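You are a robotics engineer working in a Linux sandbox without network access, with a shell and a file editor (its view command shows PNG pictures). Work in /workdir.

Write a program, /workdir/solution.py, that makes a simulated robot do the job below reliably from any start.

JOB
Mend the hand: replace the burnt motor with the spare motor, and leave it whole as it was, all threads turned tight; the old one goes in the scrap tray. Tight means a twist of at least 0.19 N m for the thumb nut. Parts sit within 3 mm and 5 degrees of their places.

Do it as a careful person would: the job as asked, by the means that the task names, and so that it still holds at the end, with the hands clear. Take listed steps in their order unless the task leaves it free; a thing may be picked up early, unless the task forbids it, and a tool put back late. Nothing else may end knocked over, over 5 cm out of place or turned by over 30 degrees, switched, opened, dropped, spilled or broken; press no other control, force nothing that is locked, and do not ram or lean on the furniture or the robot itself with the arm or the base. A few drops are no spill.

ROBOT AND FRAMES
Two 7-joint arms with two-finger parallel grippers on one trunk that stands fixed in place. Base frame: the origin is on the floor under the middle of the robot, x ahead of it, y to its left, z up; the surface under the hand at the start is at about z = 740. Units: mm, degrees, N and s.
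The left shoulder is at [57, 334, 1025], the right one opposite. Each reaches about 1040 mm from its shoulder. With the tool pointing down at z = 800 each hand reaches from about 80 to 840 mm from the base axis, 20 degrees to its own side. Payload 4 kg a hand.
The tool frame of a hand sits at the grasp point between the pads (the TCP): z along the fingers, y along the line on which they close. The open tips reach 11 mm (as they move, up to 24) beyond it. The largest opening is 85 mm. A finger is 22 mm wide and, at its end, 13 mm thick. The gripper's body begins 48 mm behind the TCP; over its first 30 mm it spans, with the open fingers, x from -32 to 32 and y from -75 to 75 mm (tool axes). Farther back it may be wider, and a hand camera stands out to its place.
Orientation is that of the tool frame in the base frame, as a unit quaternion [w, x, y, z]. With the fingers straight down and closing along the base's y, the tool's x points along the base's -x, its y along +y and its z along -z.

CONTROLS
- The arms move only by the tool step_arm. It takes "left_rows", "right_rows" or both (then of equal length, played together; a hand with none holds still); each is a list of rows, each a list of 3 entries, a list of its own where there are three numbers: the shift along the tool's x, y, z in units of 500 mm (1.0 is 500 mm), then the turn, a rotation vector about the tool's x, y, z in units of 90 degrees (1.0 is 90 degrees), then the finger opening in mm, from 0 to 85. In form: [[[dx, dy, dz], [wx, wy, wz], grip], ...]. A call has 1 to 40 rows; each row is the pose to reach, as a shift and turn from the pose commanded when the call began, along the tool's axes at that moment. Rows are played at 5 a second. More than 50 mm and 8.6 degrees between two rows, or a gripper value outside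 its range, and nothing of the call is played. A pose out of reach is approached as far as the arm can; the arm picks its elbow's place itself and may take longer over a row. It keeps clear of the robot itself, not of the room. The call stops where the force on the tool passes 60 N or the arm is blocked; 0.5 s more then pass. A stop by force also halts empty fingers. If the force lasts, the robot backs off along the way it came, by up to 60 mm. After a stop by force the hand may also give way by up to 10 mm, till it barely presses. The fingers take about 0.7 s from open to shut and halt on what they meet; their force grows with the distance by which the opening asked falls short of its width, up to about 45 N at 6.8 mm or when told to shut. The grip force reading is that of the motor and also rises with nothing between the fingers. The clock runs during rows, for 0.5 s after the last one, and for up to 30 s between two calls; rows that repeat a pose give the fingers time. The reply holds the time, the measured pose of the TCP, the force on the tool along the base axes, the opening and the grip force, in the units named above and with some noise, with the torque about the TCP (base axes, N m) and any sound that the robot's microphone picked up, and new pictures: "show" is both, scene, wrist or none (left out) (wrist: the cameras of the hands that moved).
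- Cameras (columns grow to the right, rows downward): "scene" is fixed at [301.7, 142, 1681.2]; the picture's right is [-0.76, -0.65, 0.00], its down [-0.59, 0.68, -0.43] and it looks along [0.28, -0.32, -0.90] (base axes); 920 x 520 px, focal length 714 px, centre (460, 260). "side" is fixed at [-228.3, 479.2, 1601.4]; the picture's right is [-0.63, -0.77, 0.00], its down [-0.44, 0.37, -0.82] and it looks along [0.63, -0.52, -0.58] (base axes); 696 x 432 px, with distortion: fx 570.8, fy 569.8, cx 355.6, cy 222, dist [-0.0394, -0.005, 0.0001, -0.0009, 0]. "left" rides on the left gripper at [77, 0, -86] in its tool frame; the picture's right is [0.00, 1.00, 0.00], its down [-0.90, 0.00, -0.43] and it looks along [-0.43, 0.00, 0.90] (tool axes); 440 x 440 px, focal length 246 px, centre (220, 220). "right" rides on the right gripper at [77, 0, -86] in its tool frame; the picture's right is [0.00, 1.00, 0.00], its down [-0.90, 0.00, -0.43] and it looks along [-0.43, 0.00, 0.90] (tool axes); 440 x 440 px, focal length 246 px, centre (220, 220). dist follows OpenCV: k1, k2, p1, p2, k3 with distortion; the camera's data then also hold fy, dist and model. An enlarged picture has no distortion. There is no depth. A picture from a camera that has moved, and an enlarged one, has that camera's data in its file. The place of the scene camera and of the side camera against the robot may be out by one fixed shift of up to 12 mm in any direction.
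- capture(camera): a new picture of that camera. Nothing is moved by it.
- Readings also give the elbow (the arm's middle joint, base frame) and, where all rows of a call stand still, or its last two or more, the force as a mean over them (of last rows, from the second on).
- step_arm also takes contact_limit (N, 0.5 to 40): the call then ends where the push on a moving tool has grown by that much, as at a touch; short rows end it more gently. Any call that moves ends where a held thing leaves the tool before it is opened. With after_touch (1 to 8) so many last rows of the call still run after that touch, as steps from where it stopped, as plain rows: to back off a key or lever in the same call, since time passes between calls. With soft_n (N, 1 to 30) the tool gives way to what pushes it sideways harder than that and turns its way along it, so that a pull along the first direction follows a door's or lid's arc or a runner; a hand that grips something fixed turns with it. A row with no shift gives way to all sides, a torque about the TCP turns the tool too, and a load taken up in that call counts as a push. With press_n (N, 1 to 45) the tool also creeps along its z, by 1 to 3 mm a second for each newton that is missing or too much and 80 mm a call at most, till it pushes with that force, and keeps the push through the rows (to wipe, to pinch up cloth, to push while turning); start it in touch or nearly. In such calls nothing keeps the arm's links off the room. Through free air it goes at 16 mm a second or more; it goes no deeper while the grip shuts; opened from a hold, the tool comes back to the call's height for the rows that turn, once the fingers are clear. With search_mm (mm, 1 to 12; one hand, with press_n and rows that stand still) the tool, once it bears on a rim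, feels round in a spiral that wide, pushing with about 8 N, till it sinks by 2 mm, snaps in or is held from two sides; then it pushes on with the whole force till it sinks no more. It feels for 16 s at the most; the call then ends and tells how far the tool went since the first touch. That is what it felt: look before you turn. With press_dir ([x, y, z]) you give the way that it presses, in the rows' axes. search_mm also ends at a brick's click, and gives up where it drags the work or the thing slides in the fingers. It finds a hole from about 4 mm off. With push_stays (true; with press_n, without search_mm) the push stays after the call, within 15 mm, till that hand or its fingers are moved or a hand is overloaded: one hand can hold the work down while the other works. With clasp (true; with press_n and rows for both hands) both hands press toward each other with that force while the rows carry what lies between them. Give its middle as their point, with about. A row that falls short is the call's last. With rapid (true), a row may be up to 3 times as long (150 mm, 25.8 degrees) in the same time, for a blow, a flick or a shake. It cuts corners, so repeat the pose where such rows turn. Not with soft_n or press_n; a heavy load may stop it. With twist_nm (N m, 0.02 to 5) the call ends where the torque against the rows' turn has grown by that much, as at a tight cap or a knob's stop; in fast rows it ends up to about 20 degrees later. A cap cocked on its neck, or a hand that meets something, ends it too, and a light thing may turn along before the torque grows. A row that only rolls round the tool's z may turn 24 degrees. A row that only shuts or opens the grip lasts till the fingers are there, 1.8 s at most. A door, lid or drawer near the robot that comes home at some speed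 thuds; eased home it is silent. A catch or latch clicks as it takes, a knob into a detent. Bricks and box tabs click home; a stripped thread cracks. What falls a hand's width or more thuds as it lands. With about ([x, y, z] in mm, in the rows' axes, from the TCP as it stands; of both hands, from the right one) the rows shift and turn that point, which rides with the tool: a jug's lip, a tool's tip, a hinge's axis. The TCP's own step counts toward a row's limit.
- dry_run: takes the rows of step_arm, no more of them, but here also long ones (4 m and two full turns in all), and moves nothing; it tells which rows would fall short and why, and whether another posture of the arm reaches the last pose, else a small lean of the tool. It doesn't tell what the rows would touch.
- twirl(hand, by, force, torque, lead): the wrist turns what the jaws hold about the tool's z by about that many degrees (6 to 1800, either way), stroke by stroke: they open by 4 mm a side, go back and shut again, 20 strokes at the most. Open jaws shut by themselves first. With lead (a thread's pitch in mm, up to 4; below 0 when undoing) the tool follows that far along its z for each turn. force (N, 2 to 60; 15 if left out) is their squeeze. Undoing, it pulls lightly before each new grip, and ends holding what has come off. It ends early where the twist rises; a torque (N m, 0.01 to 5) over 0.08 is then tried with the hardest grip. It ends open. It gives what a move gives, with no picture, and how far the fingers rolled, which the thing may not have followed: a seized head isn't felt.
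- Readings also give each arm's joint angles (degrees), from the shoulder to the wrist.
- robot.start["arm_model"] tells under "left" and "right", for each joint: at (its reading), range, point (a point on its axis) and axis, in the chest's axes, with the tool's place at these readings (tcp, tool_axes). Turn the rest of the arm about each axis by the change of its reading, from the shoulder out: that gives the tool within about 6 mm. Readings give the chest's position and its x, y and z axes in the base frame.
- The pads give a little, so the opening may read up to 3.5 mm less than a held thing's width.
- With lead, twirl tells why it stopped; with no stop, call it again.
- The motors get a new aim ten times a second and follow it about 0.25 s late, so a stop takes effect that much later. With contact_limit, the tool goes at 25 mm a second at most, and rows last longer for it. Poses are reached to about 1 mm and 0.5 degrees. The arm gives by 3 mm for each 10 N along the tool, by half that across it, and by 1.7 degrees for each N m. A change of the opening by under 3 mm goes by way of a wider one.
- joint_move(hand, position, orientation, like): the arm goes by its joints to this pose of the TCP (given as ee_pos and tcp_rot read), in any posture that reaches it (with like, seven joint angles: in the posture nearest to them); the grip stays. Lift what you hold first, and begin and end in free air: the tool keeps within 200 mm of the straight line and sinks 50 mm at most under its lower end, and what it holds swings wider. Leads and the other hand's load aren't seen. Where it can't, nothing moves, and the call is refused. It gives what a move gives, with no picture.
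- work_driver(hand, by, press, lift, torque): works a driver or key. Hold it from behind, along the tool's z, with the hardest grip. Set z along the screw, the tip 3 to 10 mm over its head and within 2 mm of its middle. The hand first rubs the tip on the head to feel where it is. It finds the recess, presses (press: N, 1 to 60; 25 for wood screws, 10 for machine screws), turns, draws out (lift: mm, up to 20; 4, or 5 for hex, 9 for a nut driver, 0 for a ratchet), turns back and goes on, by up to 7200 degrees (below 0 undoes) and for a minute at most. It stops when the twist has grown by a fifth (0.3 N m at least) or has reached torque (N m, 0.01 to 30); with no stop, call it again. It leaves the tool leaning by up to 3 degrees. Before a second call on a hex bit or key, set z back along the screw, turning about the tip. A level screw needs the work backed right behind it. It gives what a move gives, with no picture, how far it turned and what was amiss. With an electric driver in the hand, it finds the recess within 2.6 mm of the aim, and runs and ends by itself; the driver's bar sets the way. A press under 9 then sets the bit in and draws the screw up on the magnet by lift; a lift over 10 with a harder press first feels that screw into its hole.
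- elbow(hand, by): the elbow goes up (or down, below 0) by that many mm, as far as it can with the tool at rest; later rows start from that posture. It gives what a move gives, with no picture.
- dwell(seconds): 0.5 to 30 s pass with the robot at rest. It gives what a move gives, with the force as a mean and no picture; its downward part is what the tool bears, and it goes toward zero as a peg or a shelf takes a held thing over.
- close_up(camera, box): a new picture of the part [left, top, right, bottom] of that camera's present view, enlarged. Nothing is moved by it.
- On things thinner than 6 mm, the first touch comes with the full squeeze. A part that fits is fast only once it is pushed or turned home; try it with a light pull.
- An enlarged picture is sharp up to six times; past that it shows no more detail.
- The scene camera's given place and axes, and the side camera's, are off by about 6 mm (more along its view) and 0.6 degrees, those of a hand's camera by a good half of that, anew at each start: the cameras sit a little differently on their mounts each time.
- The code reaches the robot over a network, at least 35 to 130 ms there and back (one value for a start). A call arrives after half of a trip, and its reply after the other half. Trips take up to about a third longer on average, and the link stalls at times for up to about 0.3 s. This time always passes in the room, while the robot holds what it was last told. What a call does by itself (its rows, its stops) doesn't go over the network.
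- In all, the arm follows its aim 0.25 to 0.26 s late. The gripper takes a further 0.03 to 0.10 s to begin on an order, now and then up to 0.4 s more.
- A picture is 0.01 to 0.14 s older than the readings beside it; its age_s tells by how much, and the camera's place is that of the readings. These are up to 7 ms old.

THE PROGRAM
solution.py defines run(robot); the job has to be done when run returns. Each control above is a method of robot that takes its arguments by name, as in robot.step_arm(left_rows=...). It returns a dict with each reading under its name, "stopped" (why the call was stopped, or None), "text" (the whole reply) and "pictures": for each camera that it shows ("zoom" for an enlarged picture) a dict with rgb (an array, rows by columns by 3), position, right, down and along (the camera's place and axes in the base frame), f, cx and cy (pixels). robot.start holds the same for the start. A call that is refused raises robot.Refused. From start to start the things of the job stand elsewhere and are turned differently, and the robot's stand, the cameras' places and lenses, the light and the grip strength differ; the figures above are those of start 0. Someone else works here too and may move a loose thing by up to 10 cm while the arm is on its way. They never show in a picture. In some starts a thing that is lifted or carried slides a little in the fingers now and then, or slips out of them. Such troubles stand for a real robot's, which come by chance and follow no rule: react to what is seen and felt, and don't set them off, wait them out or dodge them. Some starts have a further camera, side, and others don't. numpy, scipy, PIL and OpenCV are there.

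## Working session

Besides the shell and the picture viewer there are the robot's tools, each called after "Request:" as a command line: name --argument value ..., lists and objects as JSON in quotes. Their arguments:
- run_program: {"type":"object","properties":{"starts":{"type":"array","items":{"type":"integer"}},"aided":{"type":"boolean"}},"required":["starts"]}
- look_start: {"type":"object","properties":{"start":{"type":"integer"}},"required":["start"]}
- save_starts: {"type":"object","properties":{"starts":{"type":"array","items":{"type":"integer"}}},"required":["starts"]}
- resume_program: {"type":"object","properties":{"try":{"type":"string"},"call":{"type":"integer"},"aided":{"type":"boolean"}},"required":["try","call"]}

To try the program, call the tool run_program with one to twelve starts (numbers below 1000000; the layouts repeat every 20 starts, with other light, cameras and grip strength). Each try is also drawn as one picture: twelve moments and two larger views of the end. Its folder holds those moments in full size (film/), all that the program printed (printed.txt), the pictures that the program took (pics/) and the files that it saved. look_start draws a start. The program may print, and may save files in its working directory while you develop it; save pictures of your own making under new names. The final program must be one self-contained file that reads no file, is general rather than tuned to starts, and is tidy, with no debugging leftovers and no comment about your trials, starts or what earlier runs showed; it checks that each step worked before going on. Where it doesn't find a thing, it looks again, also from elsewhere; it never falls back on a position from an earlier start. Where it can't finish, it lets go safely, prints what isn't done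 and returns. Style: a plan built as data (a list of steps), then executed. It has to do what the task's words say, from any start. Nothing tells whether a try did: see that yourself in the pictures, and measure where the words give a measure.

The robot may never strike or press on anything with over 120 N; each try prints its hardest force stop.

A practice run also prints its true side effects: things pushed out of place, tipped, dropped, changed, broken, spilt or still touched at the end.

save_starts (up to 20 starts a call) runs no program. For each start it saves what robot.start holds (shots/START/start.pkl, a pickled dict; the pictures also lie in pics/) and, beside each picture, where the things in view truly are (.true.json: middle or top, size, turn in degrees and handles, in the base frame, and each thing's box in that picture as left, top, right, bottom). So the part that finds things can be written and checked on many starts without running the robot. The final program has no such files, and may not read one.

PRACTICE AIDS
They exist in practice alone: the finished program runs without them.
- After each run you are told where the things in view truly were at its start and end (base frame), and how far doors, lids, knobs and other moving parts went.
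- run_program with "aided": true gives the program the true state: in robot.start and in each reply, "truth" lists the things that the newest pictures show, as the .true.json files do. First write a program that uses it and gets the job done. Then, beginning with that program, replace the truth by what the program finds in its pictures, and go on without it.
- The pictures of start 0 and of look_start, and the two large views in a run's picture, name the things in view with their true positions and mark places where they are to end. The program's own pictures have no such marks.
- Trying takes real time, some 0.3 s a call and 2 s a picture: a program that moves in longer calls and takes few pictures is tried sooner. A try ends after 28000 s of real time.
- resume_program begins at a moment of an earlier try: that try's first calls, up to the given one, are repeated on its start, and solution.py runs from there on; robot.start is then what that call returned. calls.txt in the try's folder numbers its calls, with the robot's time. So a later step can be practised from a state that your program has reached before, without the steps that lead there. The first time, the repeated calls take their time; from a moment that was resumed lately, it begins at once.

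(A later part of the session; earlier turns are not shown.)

```bash
cd /workdir/dev; cat src/4_arm.py
```

```text
# ------------------------------------------------------------------------------------- the arm

TIP = 24                # the nearly shut finger tips reach this far beyond the TCP
WRIST = 310             # from the TCP back to the wrist
REACH = 722             # from the shoulder to the wrist
ROLL_RANGE = 163        # of the last joint, either way
GRIPPER_BODY = np.vstack([
    skin(box((-38, 38), (-75, 75), (-85, -48)), 12), skin(box((38, 105), (-26, 26), (-112, -65)), 12),
    skin(box((-75, 105), (-50, 50), (-200, -100)), 20), skin(box((-50, 50), (-50, 50), (-360, -200)), 30)])


@functools.lru_cache
def gripper_points(opening):
    """Points all over the hand, in its tool frame."""
    half, tip = opening / 2, np.interp(opening, (28, 45, 85), (TIP, 22, 11))
    finger = np.vstack([skin(box((-11, 11), (half, half + 13), (tip - 38, tip)), 5),
                        skin(box((-20, 20), (half, half + 33), (-48, tip - 37)), 7)])
    return np.vstack([finger, finger * [1, -1, 1], GRIPPER_BODY])


def route(start, goal, step, roll=None):
    """Poses from start to goal, in rows that the arm accepts; roll picks the way round."""
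    tip = swing(start.R[:, 2], goal.R[:, 2])
    if roll is None:
        roll = rotvec((turn(tip) @ start.R).T @ goal.R)[2]
    count = int(np.ceil(max(1, norm(goal.p - start.p) / step, np.hypot(norm(tip), roll) / 8)))
    return [Pose(start.p + (goal.p - start.p) * t, turn(tip * t) @ start.R @ spin(roll * t))
            for t in np.arange(1, count + 1) / count]


class Arm:
    """One arm with its camera. `pose` is where it is, `aim` where it was told to be."""

    def __init__(self, robot, side):
        self.robot, self.side = robot, side
        model = robot.start["arm_model"][side]
        self.sense = np.sign(np.dot(model["axis"][6], model["tool_axes"][2]))
        self.read(robot.start)
        self.grip = min(85.0, self.width)
        self.take_pose_as_aim()
        chest = Pose(robot.start["chest position"], np.array(robot.start["chest axes"]).T)
        self.shoulder = chest.at(model["point"][1])
        self.camera = View(robot.start["pictures"][side])
        self.mount = self.pose.inverse() @ self.camera.stated
        self.mount_error = np.zeros(6)

    def read(self, reply):
        w, x, y, z = reply[self.side + "_tcp_rot"]
        self.pose = Pose(reply[self.side + "_ee_pos"], Rotation.from_quat([x, y, z, w]).as_matrix())
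        self.width = reply[self.side + "_width"]
        self.wrist = self.sense * reply[self.side + "_joint angles"][6]
        self.force = np.array(reply[self.side + "_contact_force"])
        self.torque = np.array(reply[self.side + "_torque"])
        self.stopped = reply["stopped"]

    def take_pose_as_aim(self):
        self.aim, self.readings = self.pose, 1

    def reaches(self, pose):
        return 270 < norm(pose.at([0, 0, -WRIST]) - self.shoulder) < REACH

    def roll_to(self, pose):
        """The roll that takes the tool to a pose, and the last joint's angle there."""
        roll = rotvec((turn(swing(self.aim.R[:, 2], pose.R[:, 2])) @ self.aim.R).T @ pose.R)[2]
        swept = wrap(bearing(pose.at([0, 0, -WRIST]) - self.shoulder)
                     - bearing(self.aim.at([0, 0, -WRIST]) - self.shoulder))
        wrist = wrap(self.wrist + roll + swept)
        return wrist - self.wrist - swept, wrist

    def send(self, rows, end, options):
        start = self.aim
        self.read(self.robot.step_arm(**{self.side + "_rows": rows}, **options))
        self.grip = rows[-1][2]
        miss, twist = self.pose.p - end.p, rotvec(self.pose.R @ end.R.T)
        if self.stopped or "press_n" in options or norm(miss) > 6 or norm(twist) > 2:
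            self.take_pose_as_aim()
        elif norm(end.p - start.p) > 5 and norm(self.force) < 2.5:
            # Rows count from an aim that is never reported: the mean of the readings tracks it.
            self.readings = min(self.readings + 1, 6)
            self.aim = Pose(end.p + miss / self.readings, turn(twist / self.readings) @ end.R)
        else:
            self.aim = end

    def play(self, poses, grip=None, **options):
        """Go through the poses; returns whether it got through them without a stop."""
        grip = self.grip if grip is None else grip
        while poses:
            steps = [self.aim.inverse() @ pose for pose in poses[:40]]
            steps = list(itertools.takewhile(lambda s: norm(rotvec(s.R)) < 170, steps)) or steps[:1]
            rows = [[list(s.p / 500), list(rotvec(s.R) / 90), grip] for s in steps]
            self.send(rows, poses[len(steps) - 1], options)
            if self.stopped:
                return False
            poses = poses[len(steps):]
        return True

    def move(self, goal, grip=None, step=40, **options):
        return self.play(route(self.aim, goal, step), grip, **options)

    def jaws(self, opening):
        self.play([self.aim], opening)

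    def roll(self, angle, advance=0.0, step=23.0, **options):
        """Turn about the tool's z while advancing along it; returns how far it turned."""
        count, before = int(np.ceil(abs(angle) / step)), self.wrist
        rows = [[[0, 0, advance * t / 500], [0, 0, angle * t / 90], self.grip]
                for t in np.arange(1, count + 1) / count]
        start = self.pose
        self.send(rows, self.aim @ Pose(UP * advance, spin(angle)), options)
        return self.wrist - before + wrap((start.inverse() @ self.pose).yaw - self.wrist + before)

    def picture(self):
        return View(self.robot.capture(camera=self.side)["pictures"][self.side], self.mount_error)

    def close_up(self, point, radius):
        """An enlarged picture of what lies within that radius of a point."""
        self.camera.eye = (self.pose @ self.mount).nudged(self.mount_error)
        size = self.camera.size
        half = np.clip(radius * self.camera.scale(point), size.min() / 12 + 1, size.min() / 2 - 1)
        middle = np.clip(self.camera.project(point), half, size - half)
        corners = [int(v) for v in np.concatenate([middle - int(half), middle + int(half)])]
        reply = self.robot.close_up(camera=self.side, box=corners)
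        return View(reply["pictures"]["zoom"], self.mount_error)
```

```bash
cd /workdir/dev; cat src/5_bench.py
```

```text
# ------------------------------------------------------------- the bench and getting about on it

TABLE_Z = 740           # roughly; it is measured along with the camera
HEADROOM = 58           # above the table, what travels passes over any loose thing
LOOKOUT = 335           # the height above the table from which the bench is surveyed
CELL = 5                # of the map of bare table


@dataclass
class Part:
    name: str
    kind: Kind
    seat: Pose = None       # its place in the hand
    pose: Pose = None       # where it was last known to be
    lost: bool = False      # whether it has left that place unseen

    @property
    def on_seat(self):
        """Whether it is on or just above its seat."""
        return not self.lost and norm((self.pose.p - self.seat.p)[:2]) < 4

    def solids(self, pose=None):
        return [Solid((pose or self.pose).at(piece)) for piece in self.kind.bulk]


@dataclass
class Grasp:
    tool: Pose              # in the part's frame
    width: float
    awkwardness: float


def grasps(kind):
    """All the ways to take a part; the plain ones, from above and in the middle, have awkwardness 0."""
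    for (k, (yaw, width)), pitch, aside, depth in itertools.product(
            enumerate(kind.grips), (0, 10, -10, 20, -20, 32, -32, 45, -45), (0, 4, -4, 8, -8), (1.0, 0.5)):
        R = down(yaw, pitch)
        tool = Pose(UP * kind.grip_height + R @ [aside, 0, depth * kind.grip_depth - TIP], R)
        yield Grasp(tool, width, abs(pitch) / 15 + abs(aside) / 4 + 2 * (1 - depth)
                    + 0.7 * (k >= 2 and kind is not NUT))


class Bench:
    """What is known of the bench, and the moves that rest on that knowledge."""

    def __init__(self, robot):
        self.robot = robot
        self.arms = [Arm(robot, side) for side in ("left", "right")]
        self.arm = self.arms[0]     # the one that does the work
        self.views = self.nuts = None       # from the survey
        self.table = TABLE_Z
        self.hand = None            # the frame of the hand under repair
        self.fixed = []             # obstacles that stay where they are
        self.card = self.tray = None
        self.parts = {}
        self.cells = self.room = None
        self.load = self.hold = self.hold_width = None      # the held part and its pose in the tool

    def obstacles(self, *ignored):
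        solids = list(self.fixed)
        if self.tray is not None and not any(thing is self.tray for thing in ignored):
            solids.append(Solid(self.tray.at(TRAY)))
        for part in self.parts.values():
            if part.pose and not part.lost and not any(part is p for p in ignored + (self.load,)):
                solids += part.solids()
        return solids

    def suits(self, pose, opening, solids, margin):
        """Whether the tool can stand at this pose, clear of the table and of the obstacles."""
        if not self.arm.reaches(pose) or abs(self.arm.roll_to(pose)[1]) > ROLL_RANGE:
            return False
        points = pose.at(gripper_points(round(opening)))
        return points[:, 2].min() > self.table + 0.5 and clearance(points, solids) > margin

    def load_points(self):
        if self.load is None:
            return np.zeros((0, 3))
        return self.hold.at(np.vstack([skin(piece, 10) for piece in self.load.kind.bulk]))

    def check_hold(self):
        if self.load is not None and self.arm.width < self.hold_width / 2:
            part, self.load = self.load, None
            part.pose, part.lost = self.arm.pose @ self.hold, True
            raise Trouble(f"the {part.name} slipped out of the fingers")

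    def travel(self, goal, opening=None):
        """Up, across and down to a pose, no higher than the obstacles ask for."""
        arm, solids = self.arm, self.obstacles()
        points = np.vstack([gripper_points(round(w)) for w in (arm.width, opening or arm.width)]
                           + [self.load_points()])
        ends, roll = (arm.aim, goal), arm.roll_to(goal)[0]
        lowest = max(self.table + HEADROOM - 3 - (points @ end.R[2]).min() for end in ends)
        for height in max(lowest, min(end.p[2] for end in ends)) + np.arange(0, 330, 15):
            start, end = [pose.raised(max(0, height - pose.p[2])) for pose in ends]
            if all(clearance(pose.at(points), solids) > 8 for pose in route(start, end, 12, roll)):
                break
        else:
            raise Trouble("there is no clear way for the arm")
        if start.p[2] > arm.aim.p[2] + 2:
            self.go(route(arm.aim, start, 40))
        if end.p[2] > goal.p[2] + 2:
            self.go(route(arm.aim, end, 40, roll), opening)
            roll = None
        self.go(route(arm.aim, goal, 40, roll) + [goal], opening)
        if norm(arm.pose.p - goal.p) > 6 or norm(rotvec(arm.pose.R @ goal.R.T)) > 4:
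            raise Trouble("the arm fell short of its goal")

    def go(self, poses, opening=None):
        arrived = self.arm.play(poses, opening)
        self.check_hold()
        if not arrived:
            raise Trouble(f"the arm was stopped: {self.arm.stopped}")

    def creep(self, above, goal, slow, limit=4):
        """By way of `above` to the goal, the last `slow` mm slowly, stopping at a touch."""
        near = Pose(goal.p + unit(above.p - goal.p) * min(slow, norm(above.p - goal.p)), goal.R)
        self.arm.play(route(self.arm.aim, above, 4) + route(above, near, 5) + route(near, goal, 1.5),
                      contact_limit=limit)
        self.check_hold()

    def look_at(self, point, distance):
        """Bring the camera to about that distance from a point, as steeply as the arm can."""
        arm, solids = self.arm, self.obstacles()
        inward = unit((arm.shoulder - point) * [1, 1, 0])
        poses = []
        for back, extra, yaw in itertools.product((0, 60, 120, 180), (0, 60, 120), range(0, 360, 30)):
            R = down(yaw)
            pose = Pose(point + UP * (distance + extra - 86) + inward * back - R[:, 0] * 45, R)
            seen = (pose @ arm.mount).local(point)
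            if abs(seen[0]) < 0.6 * seen[2] and -0.65 * seen[2] < seen[1] < -0.05 * seen[2]:
                poses.append((back + 2 * extra + 0.3 * abs(arm.roll_to(pose)[0]), pose))
        for _, pose in sorted(poses, key=lambda entry: entry[0]):
            low = pose.at(np.vstack([[0, 0, TIP], self.load_points()]))[:, 2].min()
            if low > self.table + HEADROOM and self.suits(pose, arm.width, solids, 15):
                return self.travel(pose)
        raise Trouble("the camera can't be brought over the place")

    def lookouts(self, middle, yaws):
        """Wide pictures from high above a point, with the tool at these yaws."""
        shoulder = self.arm.shoulder
        place = np.array([middle[0] - 30, middle[1], self.table + LOOKOUT])
        for yaw in yaws:
            pose = Pose(place, down(yaw))
            while norm(pose.at([0, 0, -WRIST]) - shoulder) > REACH - 15:
                pose.p += 10 * unit((shoulder - place) * [1, 1, 0])
            self.travel(pose, 85)
            yield self.arm.picture()

    def scene_picture(self):
        return View(self.robot.capture(camera="scene")["pictures"]["scene"])

    # ---- finding things

    def sightings(self, view, part):
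        """Places in a wide picture where the part could be, the nearest to its last place first."""
        kind, places = part.kind, []
        footprint = np.ptp(kind.body[:, 0]) * np.ptp(kind.body[:, 1])
        twins = [p.pose.at(UP * kind.height / 2) for p in self.parts.values()
                 if p is not part and p.kind is kind and p.pose and not p.lost]
        for place, area, _ in view.blobs(kind.colour, self.table + kind.body[:, 2].mean()):
            ray = np.linspace(place, view.eye.p, 200)
            if (0.3 * footprint < area < 4 * footprint and norm(place - self.hand.p) < 520
                    and (self.card is None or self.card.gaps(ray).min() > 0)
                    and all(norm(ray - twin).min() > 22 for twin in twins)):
                places.append(place)
        last = (part.pose or self.hand).p
        return sorted(places, key=lambda place: norm(place - last))

    def inspect(self, part, place):
        """Look closely at a place; returns the part's pose if it stands there."""
        kind = part.kind
        self.look_at(place, 200)
        view = self.arm.close_up(place, kind.radius + 40)
        blobs = [blob for blob in view.blobs(kind.colour, place[2]) if blob[1] > 80]
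        yaw = part.pose.yaw if part.pose else 0
        for middle, _, mask in sorted(blobs, key=lambda blob: norm(blob[0] - place))[:2]:
            yaws = (0, 60, 120) if kind.symmetry >= 180 else (0,)
            guesses = [Pose([middle[0], middle[1], self.table], spin(a)) for a in yaws]
            pose, _ = fit_silhouette(view, 1.6 * mask - 0.6, kind.body, guesses, 4)
            spins = {0: (0,), 20: range(0, 20, 4)}.get(
                kind.symmetry, [a + b for a in range(0, kind.symmetry, 180) for b in (-6, -3, 0, 3, 6)])
            pose = match(view, kind, [pose.spun(a) for a in spins], 4, (3, 3, 0.3, 0, 0, 5))
            if pose:
                return pose.spun(yaw + wrap(pose.yaw - yaw, kind.symmetry or 1) - pose.yaw)
        return None

    def search(self, part):
        """Look for a part where it last was, then all over the bench."""
        def views():
            if part.pose:
                self.look_at(np.append(part.pose.p[:2], self.table), 280)
                yield self.arm.picture()
            yield self.scene_picture()
            yield from self.lookouts(self.hand.p, (30, 150, 270))

        for view in views():
            for place in self.sightings(view, part)[:3]:
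                pose = self.inspect(part, place)
                if pose:
                    part.pose, part.lost = pose, False
                    return
        raise Trouble(f"the {part.name} is nowhere to be seen")

    def find_tray(self, view):
        """Updates the tray's pose if the picture shows most of it."""
        red = view.mask("red")
        for place, area, _ in sorted(view.blobs("red", self.table + 13), key=lambda b: -b[1])[:1]:
            if area > 2500:
                guesses = [Pose(place - 13 * UP, spin(a)) for a in (0, 60, 120)]
                weights = red - 1.0 * view.mask("table")
                pose, _ = fit_silhouette(view, weights, TRAY, guesses, 15)
                if view.inside(view.project(pose.at(TRAY))).sum() >= 6:
                    self.tray = pose
                    return True
        return False

    def map_table(self, views):
        """Works out how much bare table there is round each point near the hand."""
        span = np.arange(-380, 381, CELL)
        cells = np.stack(np.meshgrid(span, span, [0], indexing="ij"), -1)[:, :, 0] + self.hand.p
        bare = np.any([sample(bare_table(view), view.project(cells)) for view in views], axis=0)
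        room = CELL * cv2.distanceTransform(np.pad(bare, 1).astype(np.uint8), cv2.DIST_L2, 5)
        self.cells, self.room = cells[::3, ::3].reshape(-1, 3), room[1:-1:3, 1:-1:3].ravel()

    # ---- taking and placing things

    def backed_off(self, pose, part):
        """The tool drawn back along its fingers till they are over the part and any loose thing."""
        top = max(part.pose.at(np.vstack(part.kind.bulk))[:, 2].max() + 10, self.table + HEADROOM)
        return pose @ Pose(UP * max(0, top - pose.at(UP * TIP)[2]) / pose.R[2, 2])

    def opening(self, part, grasp):
        return grasp.width + (16 if not part.on_seat else 5.5 if part.kind is NUT else 8)

    def choose_grasp(self, part, wrist):
        """The plainest grasp that can be made, if possible one that also suits the part's seat."""
        solids, choices = self.obstacles(part), []
        for grasp in grasps(part.kind):
            if not (part.on_seat and grasp.awkwardness):
                cost = abs(self.arm.roll_to(part.pose @ grasp.tool)[1] - wrist) / 700
                choices.append((grasp.awkwardness + cost + 0.6 * self.misfits(part, grasp), grasp))
        for _, grasp in sorted(choices, key=lambda choice: choice[0]):
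            pose, opening = part.pose @ grasp.tool, self.opening(part, grasp)
            if all(self.suits(p, opening, solids, 0.5 if part.on_seat else 3)
                   for p in [pose] + route(pose, self.backed_off(pose, part), 15)):
                return grasp
        raise Trouble(f"the {part.name} can't be taken where it is")

    def misfits(self, part, grasp):
        """Whether the part can't be seated in this grasp."""
        return grasp.awkwardness > 0 or (part.kind is not NUT and not self.suits(
            part.seat @ grasp.tool, grasp.width + 8, self.fixed, 0.5))

    def take(self, part, wrist=None):
        """Close the fingers on a part, wherever it is; returns the grasp."""
        arm, kind = self.arm, part.kind
        for _ in range(3):
            if part.lost or part.pose is None:
                self.search(part)
            grasp = self.choose_grasp(part, arm.wrist if wrist is None else wrist)
            self.travel(self.backed_off(part.pose @ grasp.tool, part), self.opening(part, grasp))
            seen = self.see(part, part.pose)
            if seen:
                break
            part.lost = True
        else:
            raise Trouble(f"the {part.name} isn't where it was seen")
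        part.pose = seen
        goal = seen @ grasp.tool
        self.creep(self.backed_off(goal, part), goal, 3)
        if norm(arm.pose.p - goal.p) > 3:
            raise Trouble(f"the fingers met something on their way to the {part.name}")
        arm.jaws(0)
        if abs(arm.width - grasp.width) > 3:
            raise Trouble(f"the fingers shut to {arm.width:.1f} mm, not on the {part.name}")
        hold = Pose(arm.pose.local(seen.p) * [1, 0, 1], grasp.tool.R.T)
        self.load, self.hold, self.hold_width = part, hold, arm.width
        return grasp

    def see(self, part, expected):
        """The exact pose of a resting part that is within a few mm of the expected one, or None."""
        kind = part.kind
        view = self.arm.close_up(expected.at(UP * kind.height / 2), kind.radius + 12)
        spins = (0, -4, 4, -8, 8) if kind.symmetry else (0,)
        return match(view, kind, [expected.spun(a) for a in spins], 6,
                     (3, 3, 0.3, 0, 0, 5 * bool(kind.symmetry)))

    def lift(self):
        """Draw the held part out of its place."""
        part = self.load
        goal = self.arm.aim.raised(part.kind.engagement + 5) if part.on_seat \
            else self.backed_off(self.arm.aim, part)
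        free = self.arm.move(goal, step=4, contact_limit=12)
        self.check_hold()
        if not free:
            raise Trouble(f"the {part.name} is caught on something")

    def see_hold(self):
        """Measures how the part sits in the fingers, in case it has slid."""
        arm, kind = self.arm, self.load.kind
        expected = arm.pose @ self.hold
        view = arm.close_up(expected.at(UP * kind.height * 0.7), kind.radius + 10)
        pads = Pose(arm.pose.at(UP * (TIP - 6)), arm.pose.R)
        guesses = [pads.nudged([0, 0, 0, 0, pitch, 0]) @ pads.inverse() @ expected
                   for pitch in (0, 6, -6, 13, -13, 22, -22)]
        closing = np.abs(self.hold.R[1])
        spread = np.concatenate([1.5 - 1.1 * closing, 0.3 + 3 * closing])
        spread[5] = {NUT.colour: 0, GEAR.colour: 4}.get(kind.colour, 0.5)
        seen = match(view, kind, guesses, 6, spread)
        if seen:
            self.hold = arm.pose.inverse() @ seen

    def set_down(self, goal, above, slow, overshoot=5):
        """Carry the held part over a pose and lower it till it touches; returns the gap left."""
        part = self.load
        self.travel(goal.raised(above) @ self.hold.inverse())
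        self.see_hold()
        self.creep(goal.raised(above) @ self.hold.inverse(),
                   goal.raised(-overshoot) @ self.hold.inverse(), slow + overshoot, limit=3)
        part.pose = self.arm.pose @ self.hold
        return part.pose.p[2] - goal.p[2]

    def release(self, pose, extra=8):
        """Let go of the held part, which rests at this pose, and draw the fingers off it."""
        arm, part = self.arm, self.load
        self.load, part.pose = None, pose
        arm.jaws(min(85, self.hold_width + extra))
        arm.move(self.backed_off(arm.aim, part), step=5, contact_limit=8)

    def choose_spot(self):
        """A free place on the table for the held part, from which it is easy to take again."""
        part, solids = self.load, self.obstacles()
        kind, now = part.kind, self.arm.aim @ self.hold
        free = self.room > kind.radius + 15
        for solid in solids:
            free &= solid.gaps(self.cells + 3 * UP) > kind.radius + 28
        costs = norm(self.cells - part.seat.p * [1, 1, 0] - self.table * UP) - 1.5 * np.minimum(self.room, 80)
        plain = [g for g in grasps(kind) if not g.awkwardness and not self.misfits(part, g)]
        for k in np.flatnonzero(free)[np.argsort(costs[free])]:
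            for angle in (0, 30, -30, 60, -60, 90, -90, 120, -120, 150, -150, 180):
                spot = Pose(self.cells[k], spin(now.yaw + angle))
                tool = spot @ self.hold.inverse()
                if (self.suits(tool.raised(1), self.hold_width + 16, solids, 12)
                        and self.arm.reaches(tool.raised(130))
                        and any(self.suits(spot @ g.tool, g.width + 16, solids, 12)
                                and self.arm.reaches((spot @ g.tool).raised(130)) for g in plain)):
                    return spot
        raise Trouble(f"there is no free place on the table for the {part.name}")

    def park(self):
        """Stand the held part on a free place of the table."""
        part, spot = self.load, self.choose_spot()
        if self.set_down(spot, HEADROOM, 7) > 5:
            self.room = np.minimum(self.room, norm(self.cells - spot.p))
            raise Trouble(f"something is in the way of the {part.name} on the table")
        self.release(Pose(np.append(part.pose.p[:2], self.table), spin(part.pose.yaw)), 14)

    def fetch(self, part):
        """Get a part into the fingers in a grasp that suits its seat."""
        for _ in range(3):
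            if self.load is part:
                self.park()
            grasp = self.take(part)
            self.lift()
            if not self.misfits(part, grasp):
                return
        raise Trouble(f"the {part.name} can't be taken in a grasp that suits its seat")

    def insert(self, goal):
        """Lower the held part onto or into its seat, feeling for it if it meets the rim."""
        arm, part = self.arm, self.load
        above = part.kind.engagement + 9 - (goal.p[2] - part.seat.p[2])
        for _ in range(3):
            gap = self.set_down(goal, above, above, 3)
            if gap > 2.5:
                arm.play([arm.aim] * 2, press_n=6, search_mm=3, press_dir=list(-arm.aim.R[2]))
                self.check_hold()
                part.pose = arm.pose @ self.hold
                gap = part.pose.p[2] - goal.p[2]
            if abs(gap) < 2.5:
                return
            arm.move(arm.aim.raised(above - gap), step=4, contact_limit=15)
            self.check_hold()
        raise Trouble(f"the {part.name} doesn't go home")

    def withdraw(self):
        """After trouble, get the fingers clear; what is held stays held if it comes along."""
        arm = self.arm
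        if self.load is not None and arm.width < self.hold_width / 2:
            self.load.pose, self.load.lost, self.load = arm.pose @ self.hold, True, None
        if self.load is None and arm.grip < arm.width:
            arm.jaws(min(85, arm.width + 6))
        rise = self.table + 150 - arm.pose.p[2]
        if rise > 0 and not arm.move(arm.aim.raised(rise), step=5, contact_limit=12) and self.load:
            self.release(arm.pose @ self.hold, 6)
```

```bash
cd /workdir/dev; cat src/6_steps.py
```

```text
# ------------------------------------------------------------------------------------ the steps

RUNNING_TWIST, TIGHT_TWIST, LEAST_TWIST = 0.12, 0.30, 0.22
# Views of the nuts that tell the camera's place on its mount: tool yaw, lean, height, nut.
CALIBRATION = ((250, 0, 130, None), (270, 20, 45, 0), (260, 0, 45, 1), (180, 0, 45, None),
               (100, 0, 45, 0), (90, 25, 45, 1), (20, 15, 55, None))


def survey(bench):
    """Find the hand, choose the arm, and look over the bench from above."""
    table = bench.table

    def views():
        yield from (View(bench.robot.start["pictures"][name]) for name in ("left", "right", "scene"))
        for arm in bench.arms:
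            step_aside(arm, table)
        yield bench.scene_picture()
        for bench.arm in bench.arms:
            yield from bench.lookouts((550, 0.5 * bench.arm.shoulder[1]), (30, 150, 270))
            step_aside(bench.arm, table)

    nuts = next((pair for view in views() if (pair := nut_pair(view, table)) is not None), None)
    if nuts is None:
        raise Trouble("the hand's two thumb nuts are nowhere to be seen")
    bench.arm, idle = bench.arms if nuts[:, 1].mean() > -40 else bench.arms[::-1]
    step_aside(idle, table)
    bench.views = list(bench.lookouts(nuts.mean(0) + [0, 40, 0], (30, 140, 250)))
    pairs = [pair for view in bench.views if (pair := nut_pair(view, table)) is not None]
    if not pairs:
        raise Trouble("the thumb nuts don't show from above")
    bench.nuts = np.mean([sorted(pair, key=lambda nut: norm(nut - nuts[0])) for pair in pairs], 0)
    card, _ = max((find_card(view, table) for view in bench.views), key=lambda found: found[1])
    if card:
        bench.card = Solid(card.at(CARD))
    stand = Pose(bench.nuts.mean(0) * [1, 1, 0] + table * UP, spin(bearing(nuts[1] - nuts[0])))
    bench.fixed = [Solid(stand.at(box((-170, 170), (-96, 96), (0, 80)))),
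                   Solid(stand.at(box((-61, 61), (-42, 42), (0, 109))))] + [bench.card] * bool(card)


def step_aside(arm, table):
    goal = Pose([330, 1.45 * arm.shoulder[1], table + 390], down(40 * arm.sense))
    arm.play(route(arm.aim, goal, 40, arm.roll_to(goal)[0]))


def calibrate(bench):
    """Measure the two nuts, and with them how the camera sits on its mount."""
    arm, nuts, sights = bench.arm, bench.nuts.copy(), []
    top = 14 * UP

    def misses(x):
        pair = x[6:].reshape(2, 3)
        rows = [x[:3] / 3, x[3:6] / 0.3, [(norm(pair[1] - pair[0]) - 2 * STUD_X) / 0.05,
                                          np.ptp(pair[:, 2]) / 0.05, (pair[0, 2] - bench.nuts[0, 2]) / 10]]
        for view, k, pixel in sights:
            view.eye = view.stated.nudged(x[:6])
            rows.append((view.project(pair[k] + top) - pixel) / view.scale(pair[k]) / 0.1)
        return np.concatenate(rows)

    for yaw, lean, height, over in CALIBRATION:
        target = (nuts.mean(0) if over is None else (nuts.mean(0) + nuts[over]) / 2) + top
        inward = np.cross(UP, unit((arm.shoulder - target) * [1, 1, 0]))
        R = turn(inward * lean) @ down(yaw)
        poses = [Pose(target - R[:, 2] * (height + extra), R) for extra in (0, 20, 50, 100)]
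        pose = next((p for p in poses if bench.suits(p, 85, bench.fixed, 12)), None)
        if pose is None:
            continue
        bench.travel(pose, 85)
        for k in (0, 1):
            view = arm.close_up(nuts[k] + top, 26)
            seen = match(view, NUT, [Pose(nuts[k])], 10, (5, 5, 5, 0, 0, 0))
            if seen:
                sights.append((view, k, view.project(seen.at(top))))
        fit = least_squares(misses, np.append(arm.mount_error, nuts), loss="soft_l1", f_scale=2)
        arm.mount_error, nuts = fit.x[:6], fit.x[6:].reshape(2, 3)
    if len(sights) < 8 or np.median(np.abs(fit.fun[9:])) > 3:
        raise Trouble("the views of the nuts don't agree")
    bench.nuts, bench.table = nuts, nuts[:, 2].mean() - NUT_Z


def take_stock(bench):
    """Tell which way the hand lies and which motor is burnt; find the tray, the spare and room."""
    middle = bench.nuts.mean(0)
    bench.look_at(middle, 170)
    view = bench.arm.close_up(middle - 20 * UP, 55)
    blueness = np.log((view.balanced[..., 2] + 0.05) / (view.balanced[..., 0] + 0.05))
    scores = []
    for way, side in itertools.product((0, 180), (1, -1)):
        hand = Pose(middle - NUT_Z * UP, spin(bearing(bench.nuts[1] - bench.nuts[0]) + way))
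        patch = box((-22, -18, -15), side * MOTOR_Y + np.array([-3, 0, 3]), (GEAR_Z,))
        scores.append((np.median(sample(blueness, view.project(hand.at(patch)))), side, hand))
    second, (best, side, hand) = sorted(scores, key=lambda score: score[0])[-2:]
    if best - second[0] < 0.06:
        raise Trouble("the sound motor doesn't show through the guard")

    def fitted(name, kind, *place):
        return Part(name, kind, hand @ Pose(place), hand @ Pose(place))

    parts = [fitted("first nut", NUT, -STUD_X, 0, NUT_Z), fitted("second nut", NUT, STUD_X, 0, NUT_Z),
             fitted("guard", GUARD, 0, 0, GUARD_Z),
             fitted("gear", GEAR, MOTOR_X + SHAFT_X, -side * MOTOR_Y, GEAR_Z),
             fitted("burnt motor", BURNT_MOTOR, MOTOR_X, -side * MOTOR_Y, MOTOR_Z),
             fitted("other gear", GEAR, MOTOR_X + SHAFT_X, side * MOTOR_Y, GEAR_Z),
             fitted("other motor", GOOD_MOTOR, MOTOR_X, side * MOTOR_Y, MOTOR_Z)]
    spare = Part("spare motor", GOOD_MOTOR, parts[4].seat)
    bench.hand, bench.parts = hand, {part.name: part for part in parts + [spare]}
    bench.fixed = [Solid(hand.at(piece)) for piece in HAND_PIECES] + [bench.card] * bool(bench.card)
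    for view in bench.views:
        view.eye = view.stated.nudged(bench.arm.mount_error)
    bench.map_table(bench.views)
    if not any(bench.find_tray(view) for view in bench.views):
        bench.find_tray(bench.scene_picture())
    for place in [place for view in bench.views for place in bench.sightings(view, spare)][:1]:
        spare.pose = Pose(np.append(place[:2], bench.table))
    bench.search(spare)


def regrip_nut(bench, nut, height, wrist):
    """Open the fingers and bring them round the nut's axis for a new stroke."""
    arm = bench.arm
    tool = Pose(nut.seat.p + UP * (height + NUT.grip_height + TIP - NUT.grip_depth), down(arm.aim.yaw + 180))
    arm.move(tool, bench.hold_width + 5.5)
    nut.pose = nut.seat.raised(height)
    bench.hold = Pose(tool.local(nut.pose.p), down(0).T)
    arm.roll(wrist - arm.wrist)


def holds_fast(bench):
    """Whether the held nut stays on its thread under a light pull."""
    fast = not bench.arm.move(bench.arm.aim.raised(4), step=1, contact_limit=4)
    bench.check_hold()
    return fast


def unscrew(bench, nut):
    """Turn the held nut till it is free of its thread."""
    arm, height = bench.arm, 0.0
    for stroke in range(14):
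        angle = -ROLL_RANGE - arm.wrist
        height -= arm.roll(angle, angle / 360 * THREAD_PITCH) / 360 * THREAD_PITCH
        bench.check_hold()
        if height > THREAD_LENGTH - 2 and not holds_fast(bench):
            arm.jaws(0)
            return
        regrip_nut(bench, nut, min(height, THREAD_LENGTH), ROLL_RANGE)
        arm.jaws(bench.hold_width - 5 if stroke < 8 else 0)
    raise Trouble(f"the {nut.name} doesn't come off")


def take_off(bench, part):
    """Get a part out of the hand and into the fingers."""
    if bench.load is not part:
        bench.take(part, ROLL_RANGE if part.kind is NUT and part.on_seat else None)
        if part.on_seat and part.kind is NUT:
            unscrew(bench, part)
        elif part.on_seat and part.kind is GEAR:
            part.seat = Pose(part.seat.p, part.pose.R)
        bench.lift()


def set_aside(bench, name):
    part = bench.parts[name]
    take_off(bench, part)
    bench.park()
    if not bench.see(part, part.pose):
        part.lost = True


def scrap(bench, name):
    """Take the burnt motor out and stand it in the scrap tray."""
    arm, part = bench.arm, bench.parts[name]
    take_off(bench, part)
    for _ in range(2):
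        if bench.tray is not None:
            bench.look_at(bench.tray.p, 270)
            if bench.find_tray(arm.picture()):
                break
        bench.find_tray(bench.scene_picture())
    else:
        raise Trouble("the scrap tray is nowhere to be seen")
    tray, solids, goals = bench.tray, bench.obstacles(bench.tray), []
    for x, y, yaw, pitch in itertools.product((0, -20, 20), (0, -8, 8), range(0, 360, 20),
                                              (0, 12, -12, 22, -22, 32, -32, 42, -42)):
        R = spin(yaw) @ turn([0, pitch, 0])
        goal = Pose(tray.at([x, y, 4 + 17 * abs(R[2, 0])]), R)
        goals.append((abs(pitch) + abs(x) + abs(y) + abs(wrap(yaw - (arm.aim @ bench.hold).yaw)) / 20, goal))
    for _, goal in sorted(goals, key=lambda entry: entry[0]):
        tool = goal @ bench.hold.inverse()
        if arm.reaches(tool.raised(HEADROOM + 10)) and bench.suits(tool, 36, solids, 10):
            break
    else:
        raise Trouble("the scrap tray is out of reach")
    if bench.set_down(goal, HEADROOM, 8) > 8:
        raise Trouble("the burnt motor met something above the tray's floor")
    bench.release(Pose(np.append(goal.p[:2], bench.table + 4), spin(goal.yaw)), 14)
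    bench.look_at(tray.p, 230)
    view = arm.close_up(tray.p, 100)
    bench.find_tray(view)
    inside = [area for place, area, _ in view.blobs("brown", bench.table + 20)
              if np.all(np.abs(bench.tray.local(place)[:2]) < (56, 41))]
    if max(inside, default=0) < 200:
        part.lost = True
        raise Trouble("the burnt motor doesn't show in the tray")


def fit(bench, name):
    """Put a part in its seat and see that it sits there."""
    part = bench.parts[name]
    if part.kind is GEAR:
        part.seat = Pose(bench.parts["spare motor"].pose.at([SHAFT_X, 0, GEAR_Z - MOTOR_Z]), part.seat.R)
    bench.fetch(part)
    bench.insert(part.seat)
    bench.release(part.seat)
    seen = bench.see(part, part.seat)
    if not seen or norm(seen.p - part.seat.p) > 2.5 or abs(wrap(seen.yaw - part.seat.yaw)) > 4:
        raise Trouble(f"the {name} doesn't sit in its place")
    part.pose = seen


def screw_on(bench, name):
    """Set a nut on its stud and turn it till the thread has taken it."""
    arm, nut = bench.arm, bench.parts[name]
    bench.fetch(nut)
    goals = [nut.seat.raised(THREAD_LENGTH).spun(angle) for angle in range(0, 360, 10)]
    bench.insert(min(goals, key=lambda goal: abs(arm.roll_to(goal @ bench.hold.inverse())[1] + 150)))
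    axis = Pose(nut.seat.p)
    start = axis.inverse() @ arm.aim
    arm.play([axis.spun(-angle) @ start for angle in np.arange(8, ROLL_RANGE - arm.wrist - 8, 8)],
             press_n=4, press_dir=list(-arm.aim.R[2]))
    bench.check_hold()
    if not holds_fast(bench):
        raise Trouble(f"the thread hasn't taken the {name}")
    nut.pose = nut.seat.raised(THREAD_LENGTH - 0.8 * THREAD_PITCH)


def tighten(bench, name):
    """Run a nut down and turn it tight."""
    arm, nut = bench.arm, bench.parts[name]
    if bench.load is not nut:
        bench.take(nut, -ROLL_RANGE)
    height = nut.pose.p[2] - nut.seat.p[2]
    for _ in range(14):
        if arm.wrist > 0:
            regrip_nut(bench, nut, height, -ROLL_RANGE)
        arm.jaws(bench.hold_width - 4)
        angle = ROLL_RANGE - 25 - arm.wrist
        turned = arm.roll(angle, min(height, angle / 360 * THREAD_PITCH), twist_nm=RUNNING_TWIST)
        height = max(0.0, height - turned / 360 * THREAD_PITCH)
        nut.pose = nut.seat.raised(height)
        bench.check_hold()
        if arm.stopped:
            regrip_nut(bench, nut, height, arm.wrist - 15)
            arm.jaws(0)
            arm.roll(38, step=1.0, twist_nm=TIGHT_TWIST)
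            if arm.stopped and height < 1.5:
                break
    else:
        raise Trouble(f"the {name} doesn't come tight")
    bench.release(nut.seat, 5.5)


def check_and_clear(bench):
    """See from above that the hand is whole, and take the arm away."""
    bench.look_at(bench.hand.at(UP * NUT_Z), 170)
    amiss = [name for name in ("first nut", "second nut", "guard")
             if not bench.see(bench.parts[name], bench.parts[name].seat)]
    bench.travel(bench.arm.aim.raised(60), 85)
    if amiss:
        raise Trouble("not seen in place: " + ", ".join(amiss))


PLAN = [
    ("survey the bench", survey),
    ("calibrate the hand camera", calibrate),
    ("tell the parts", take_stock),
    ("take off the first nut", set_aside, "first nut"),
    ("take off the second nut", set_aside, "second nut"),
    ("take off the guard", set_aside, "guard"),
    ("take off the gear", set_aside, "gear"),
    ("put the burnt motor in the scrap tray", scrap, "burnt motor"),
    ("fit the spare motor", fit, "spare motor"),
    ("fit the gear", fit, "gear"),
    ("fit the guard", fit, "guard"),
    ("put on the first nut", screw_on, "first nut"),
    ("tighten the first nut", tighten, "first nut"),
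    ("put on the second nut", screw_on, "second nut"),
    ("tighten the second nut", tighten, "second nut"),
    ("check the hand", check_and_clear),
]
ATTEMPTS = 5


def carry_out(bench, words, action, *arguments):
    """Do one step, again after trouble; returns whether it got done."""
    for _ in range(ATTEMPTS):
        try:
            action(bench, *arguments)
            print("done:", words)
            return True
        except (Trouble, bench.robot.Refused) as trouble:
            print(f"trouble ({words}): {trouble}")
            bench.withdraw()
    return False


def let_go(bench):
    """Leave nothing in the fingers, and the arm clear of the work."""
    if bench.load is not None and not carry_out(bench, "put down what is held", Bench.park):
        bench.arm.move(bench.arm.aim.raised(-200), step=3, contact_limit=3)
        bench.release(bench.arm.pose @ bench.hold)
    bench.withdraw()


def run(robot):
    bench = Bench(robot)
    for k, step in enumerate(PLAN):
        if not carry_out(bench, *step):
            let_go(bench)
            print("not done:", "; ".join(words for words, *_ in PLAN[k:]))
            return
    print("the hand is mended")
```

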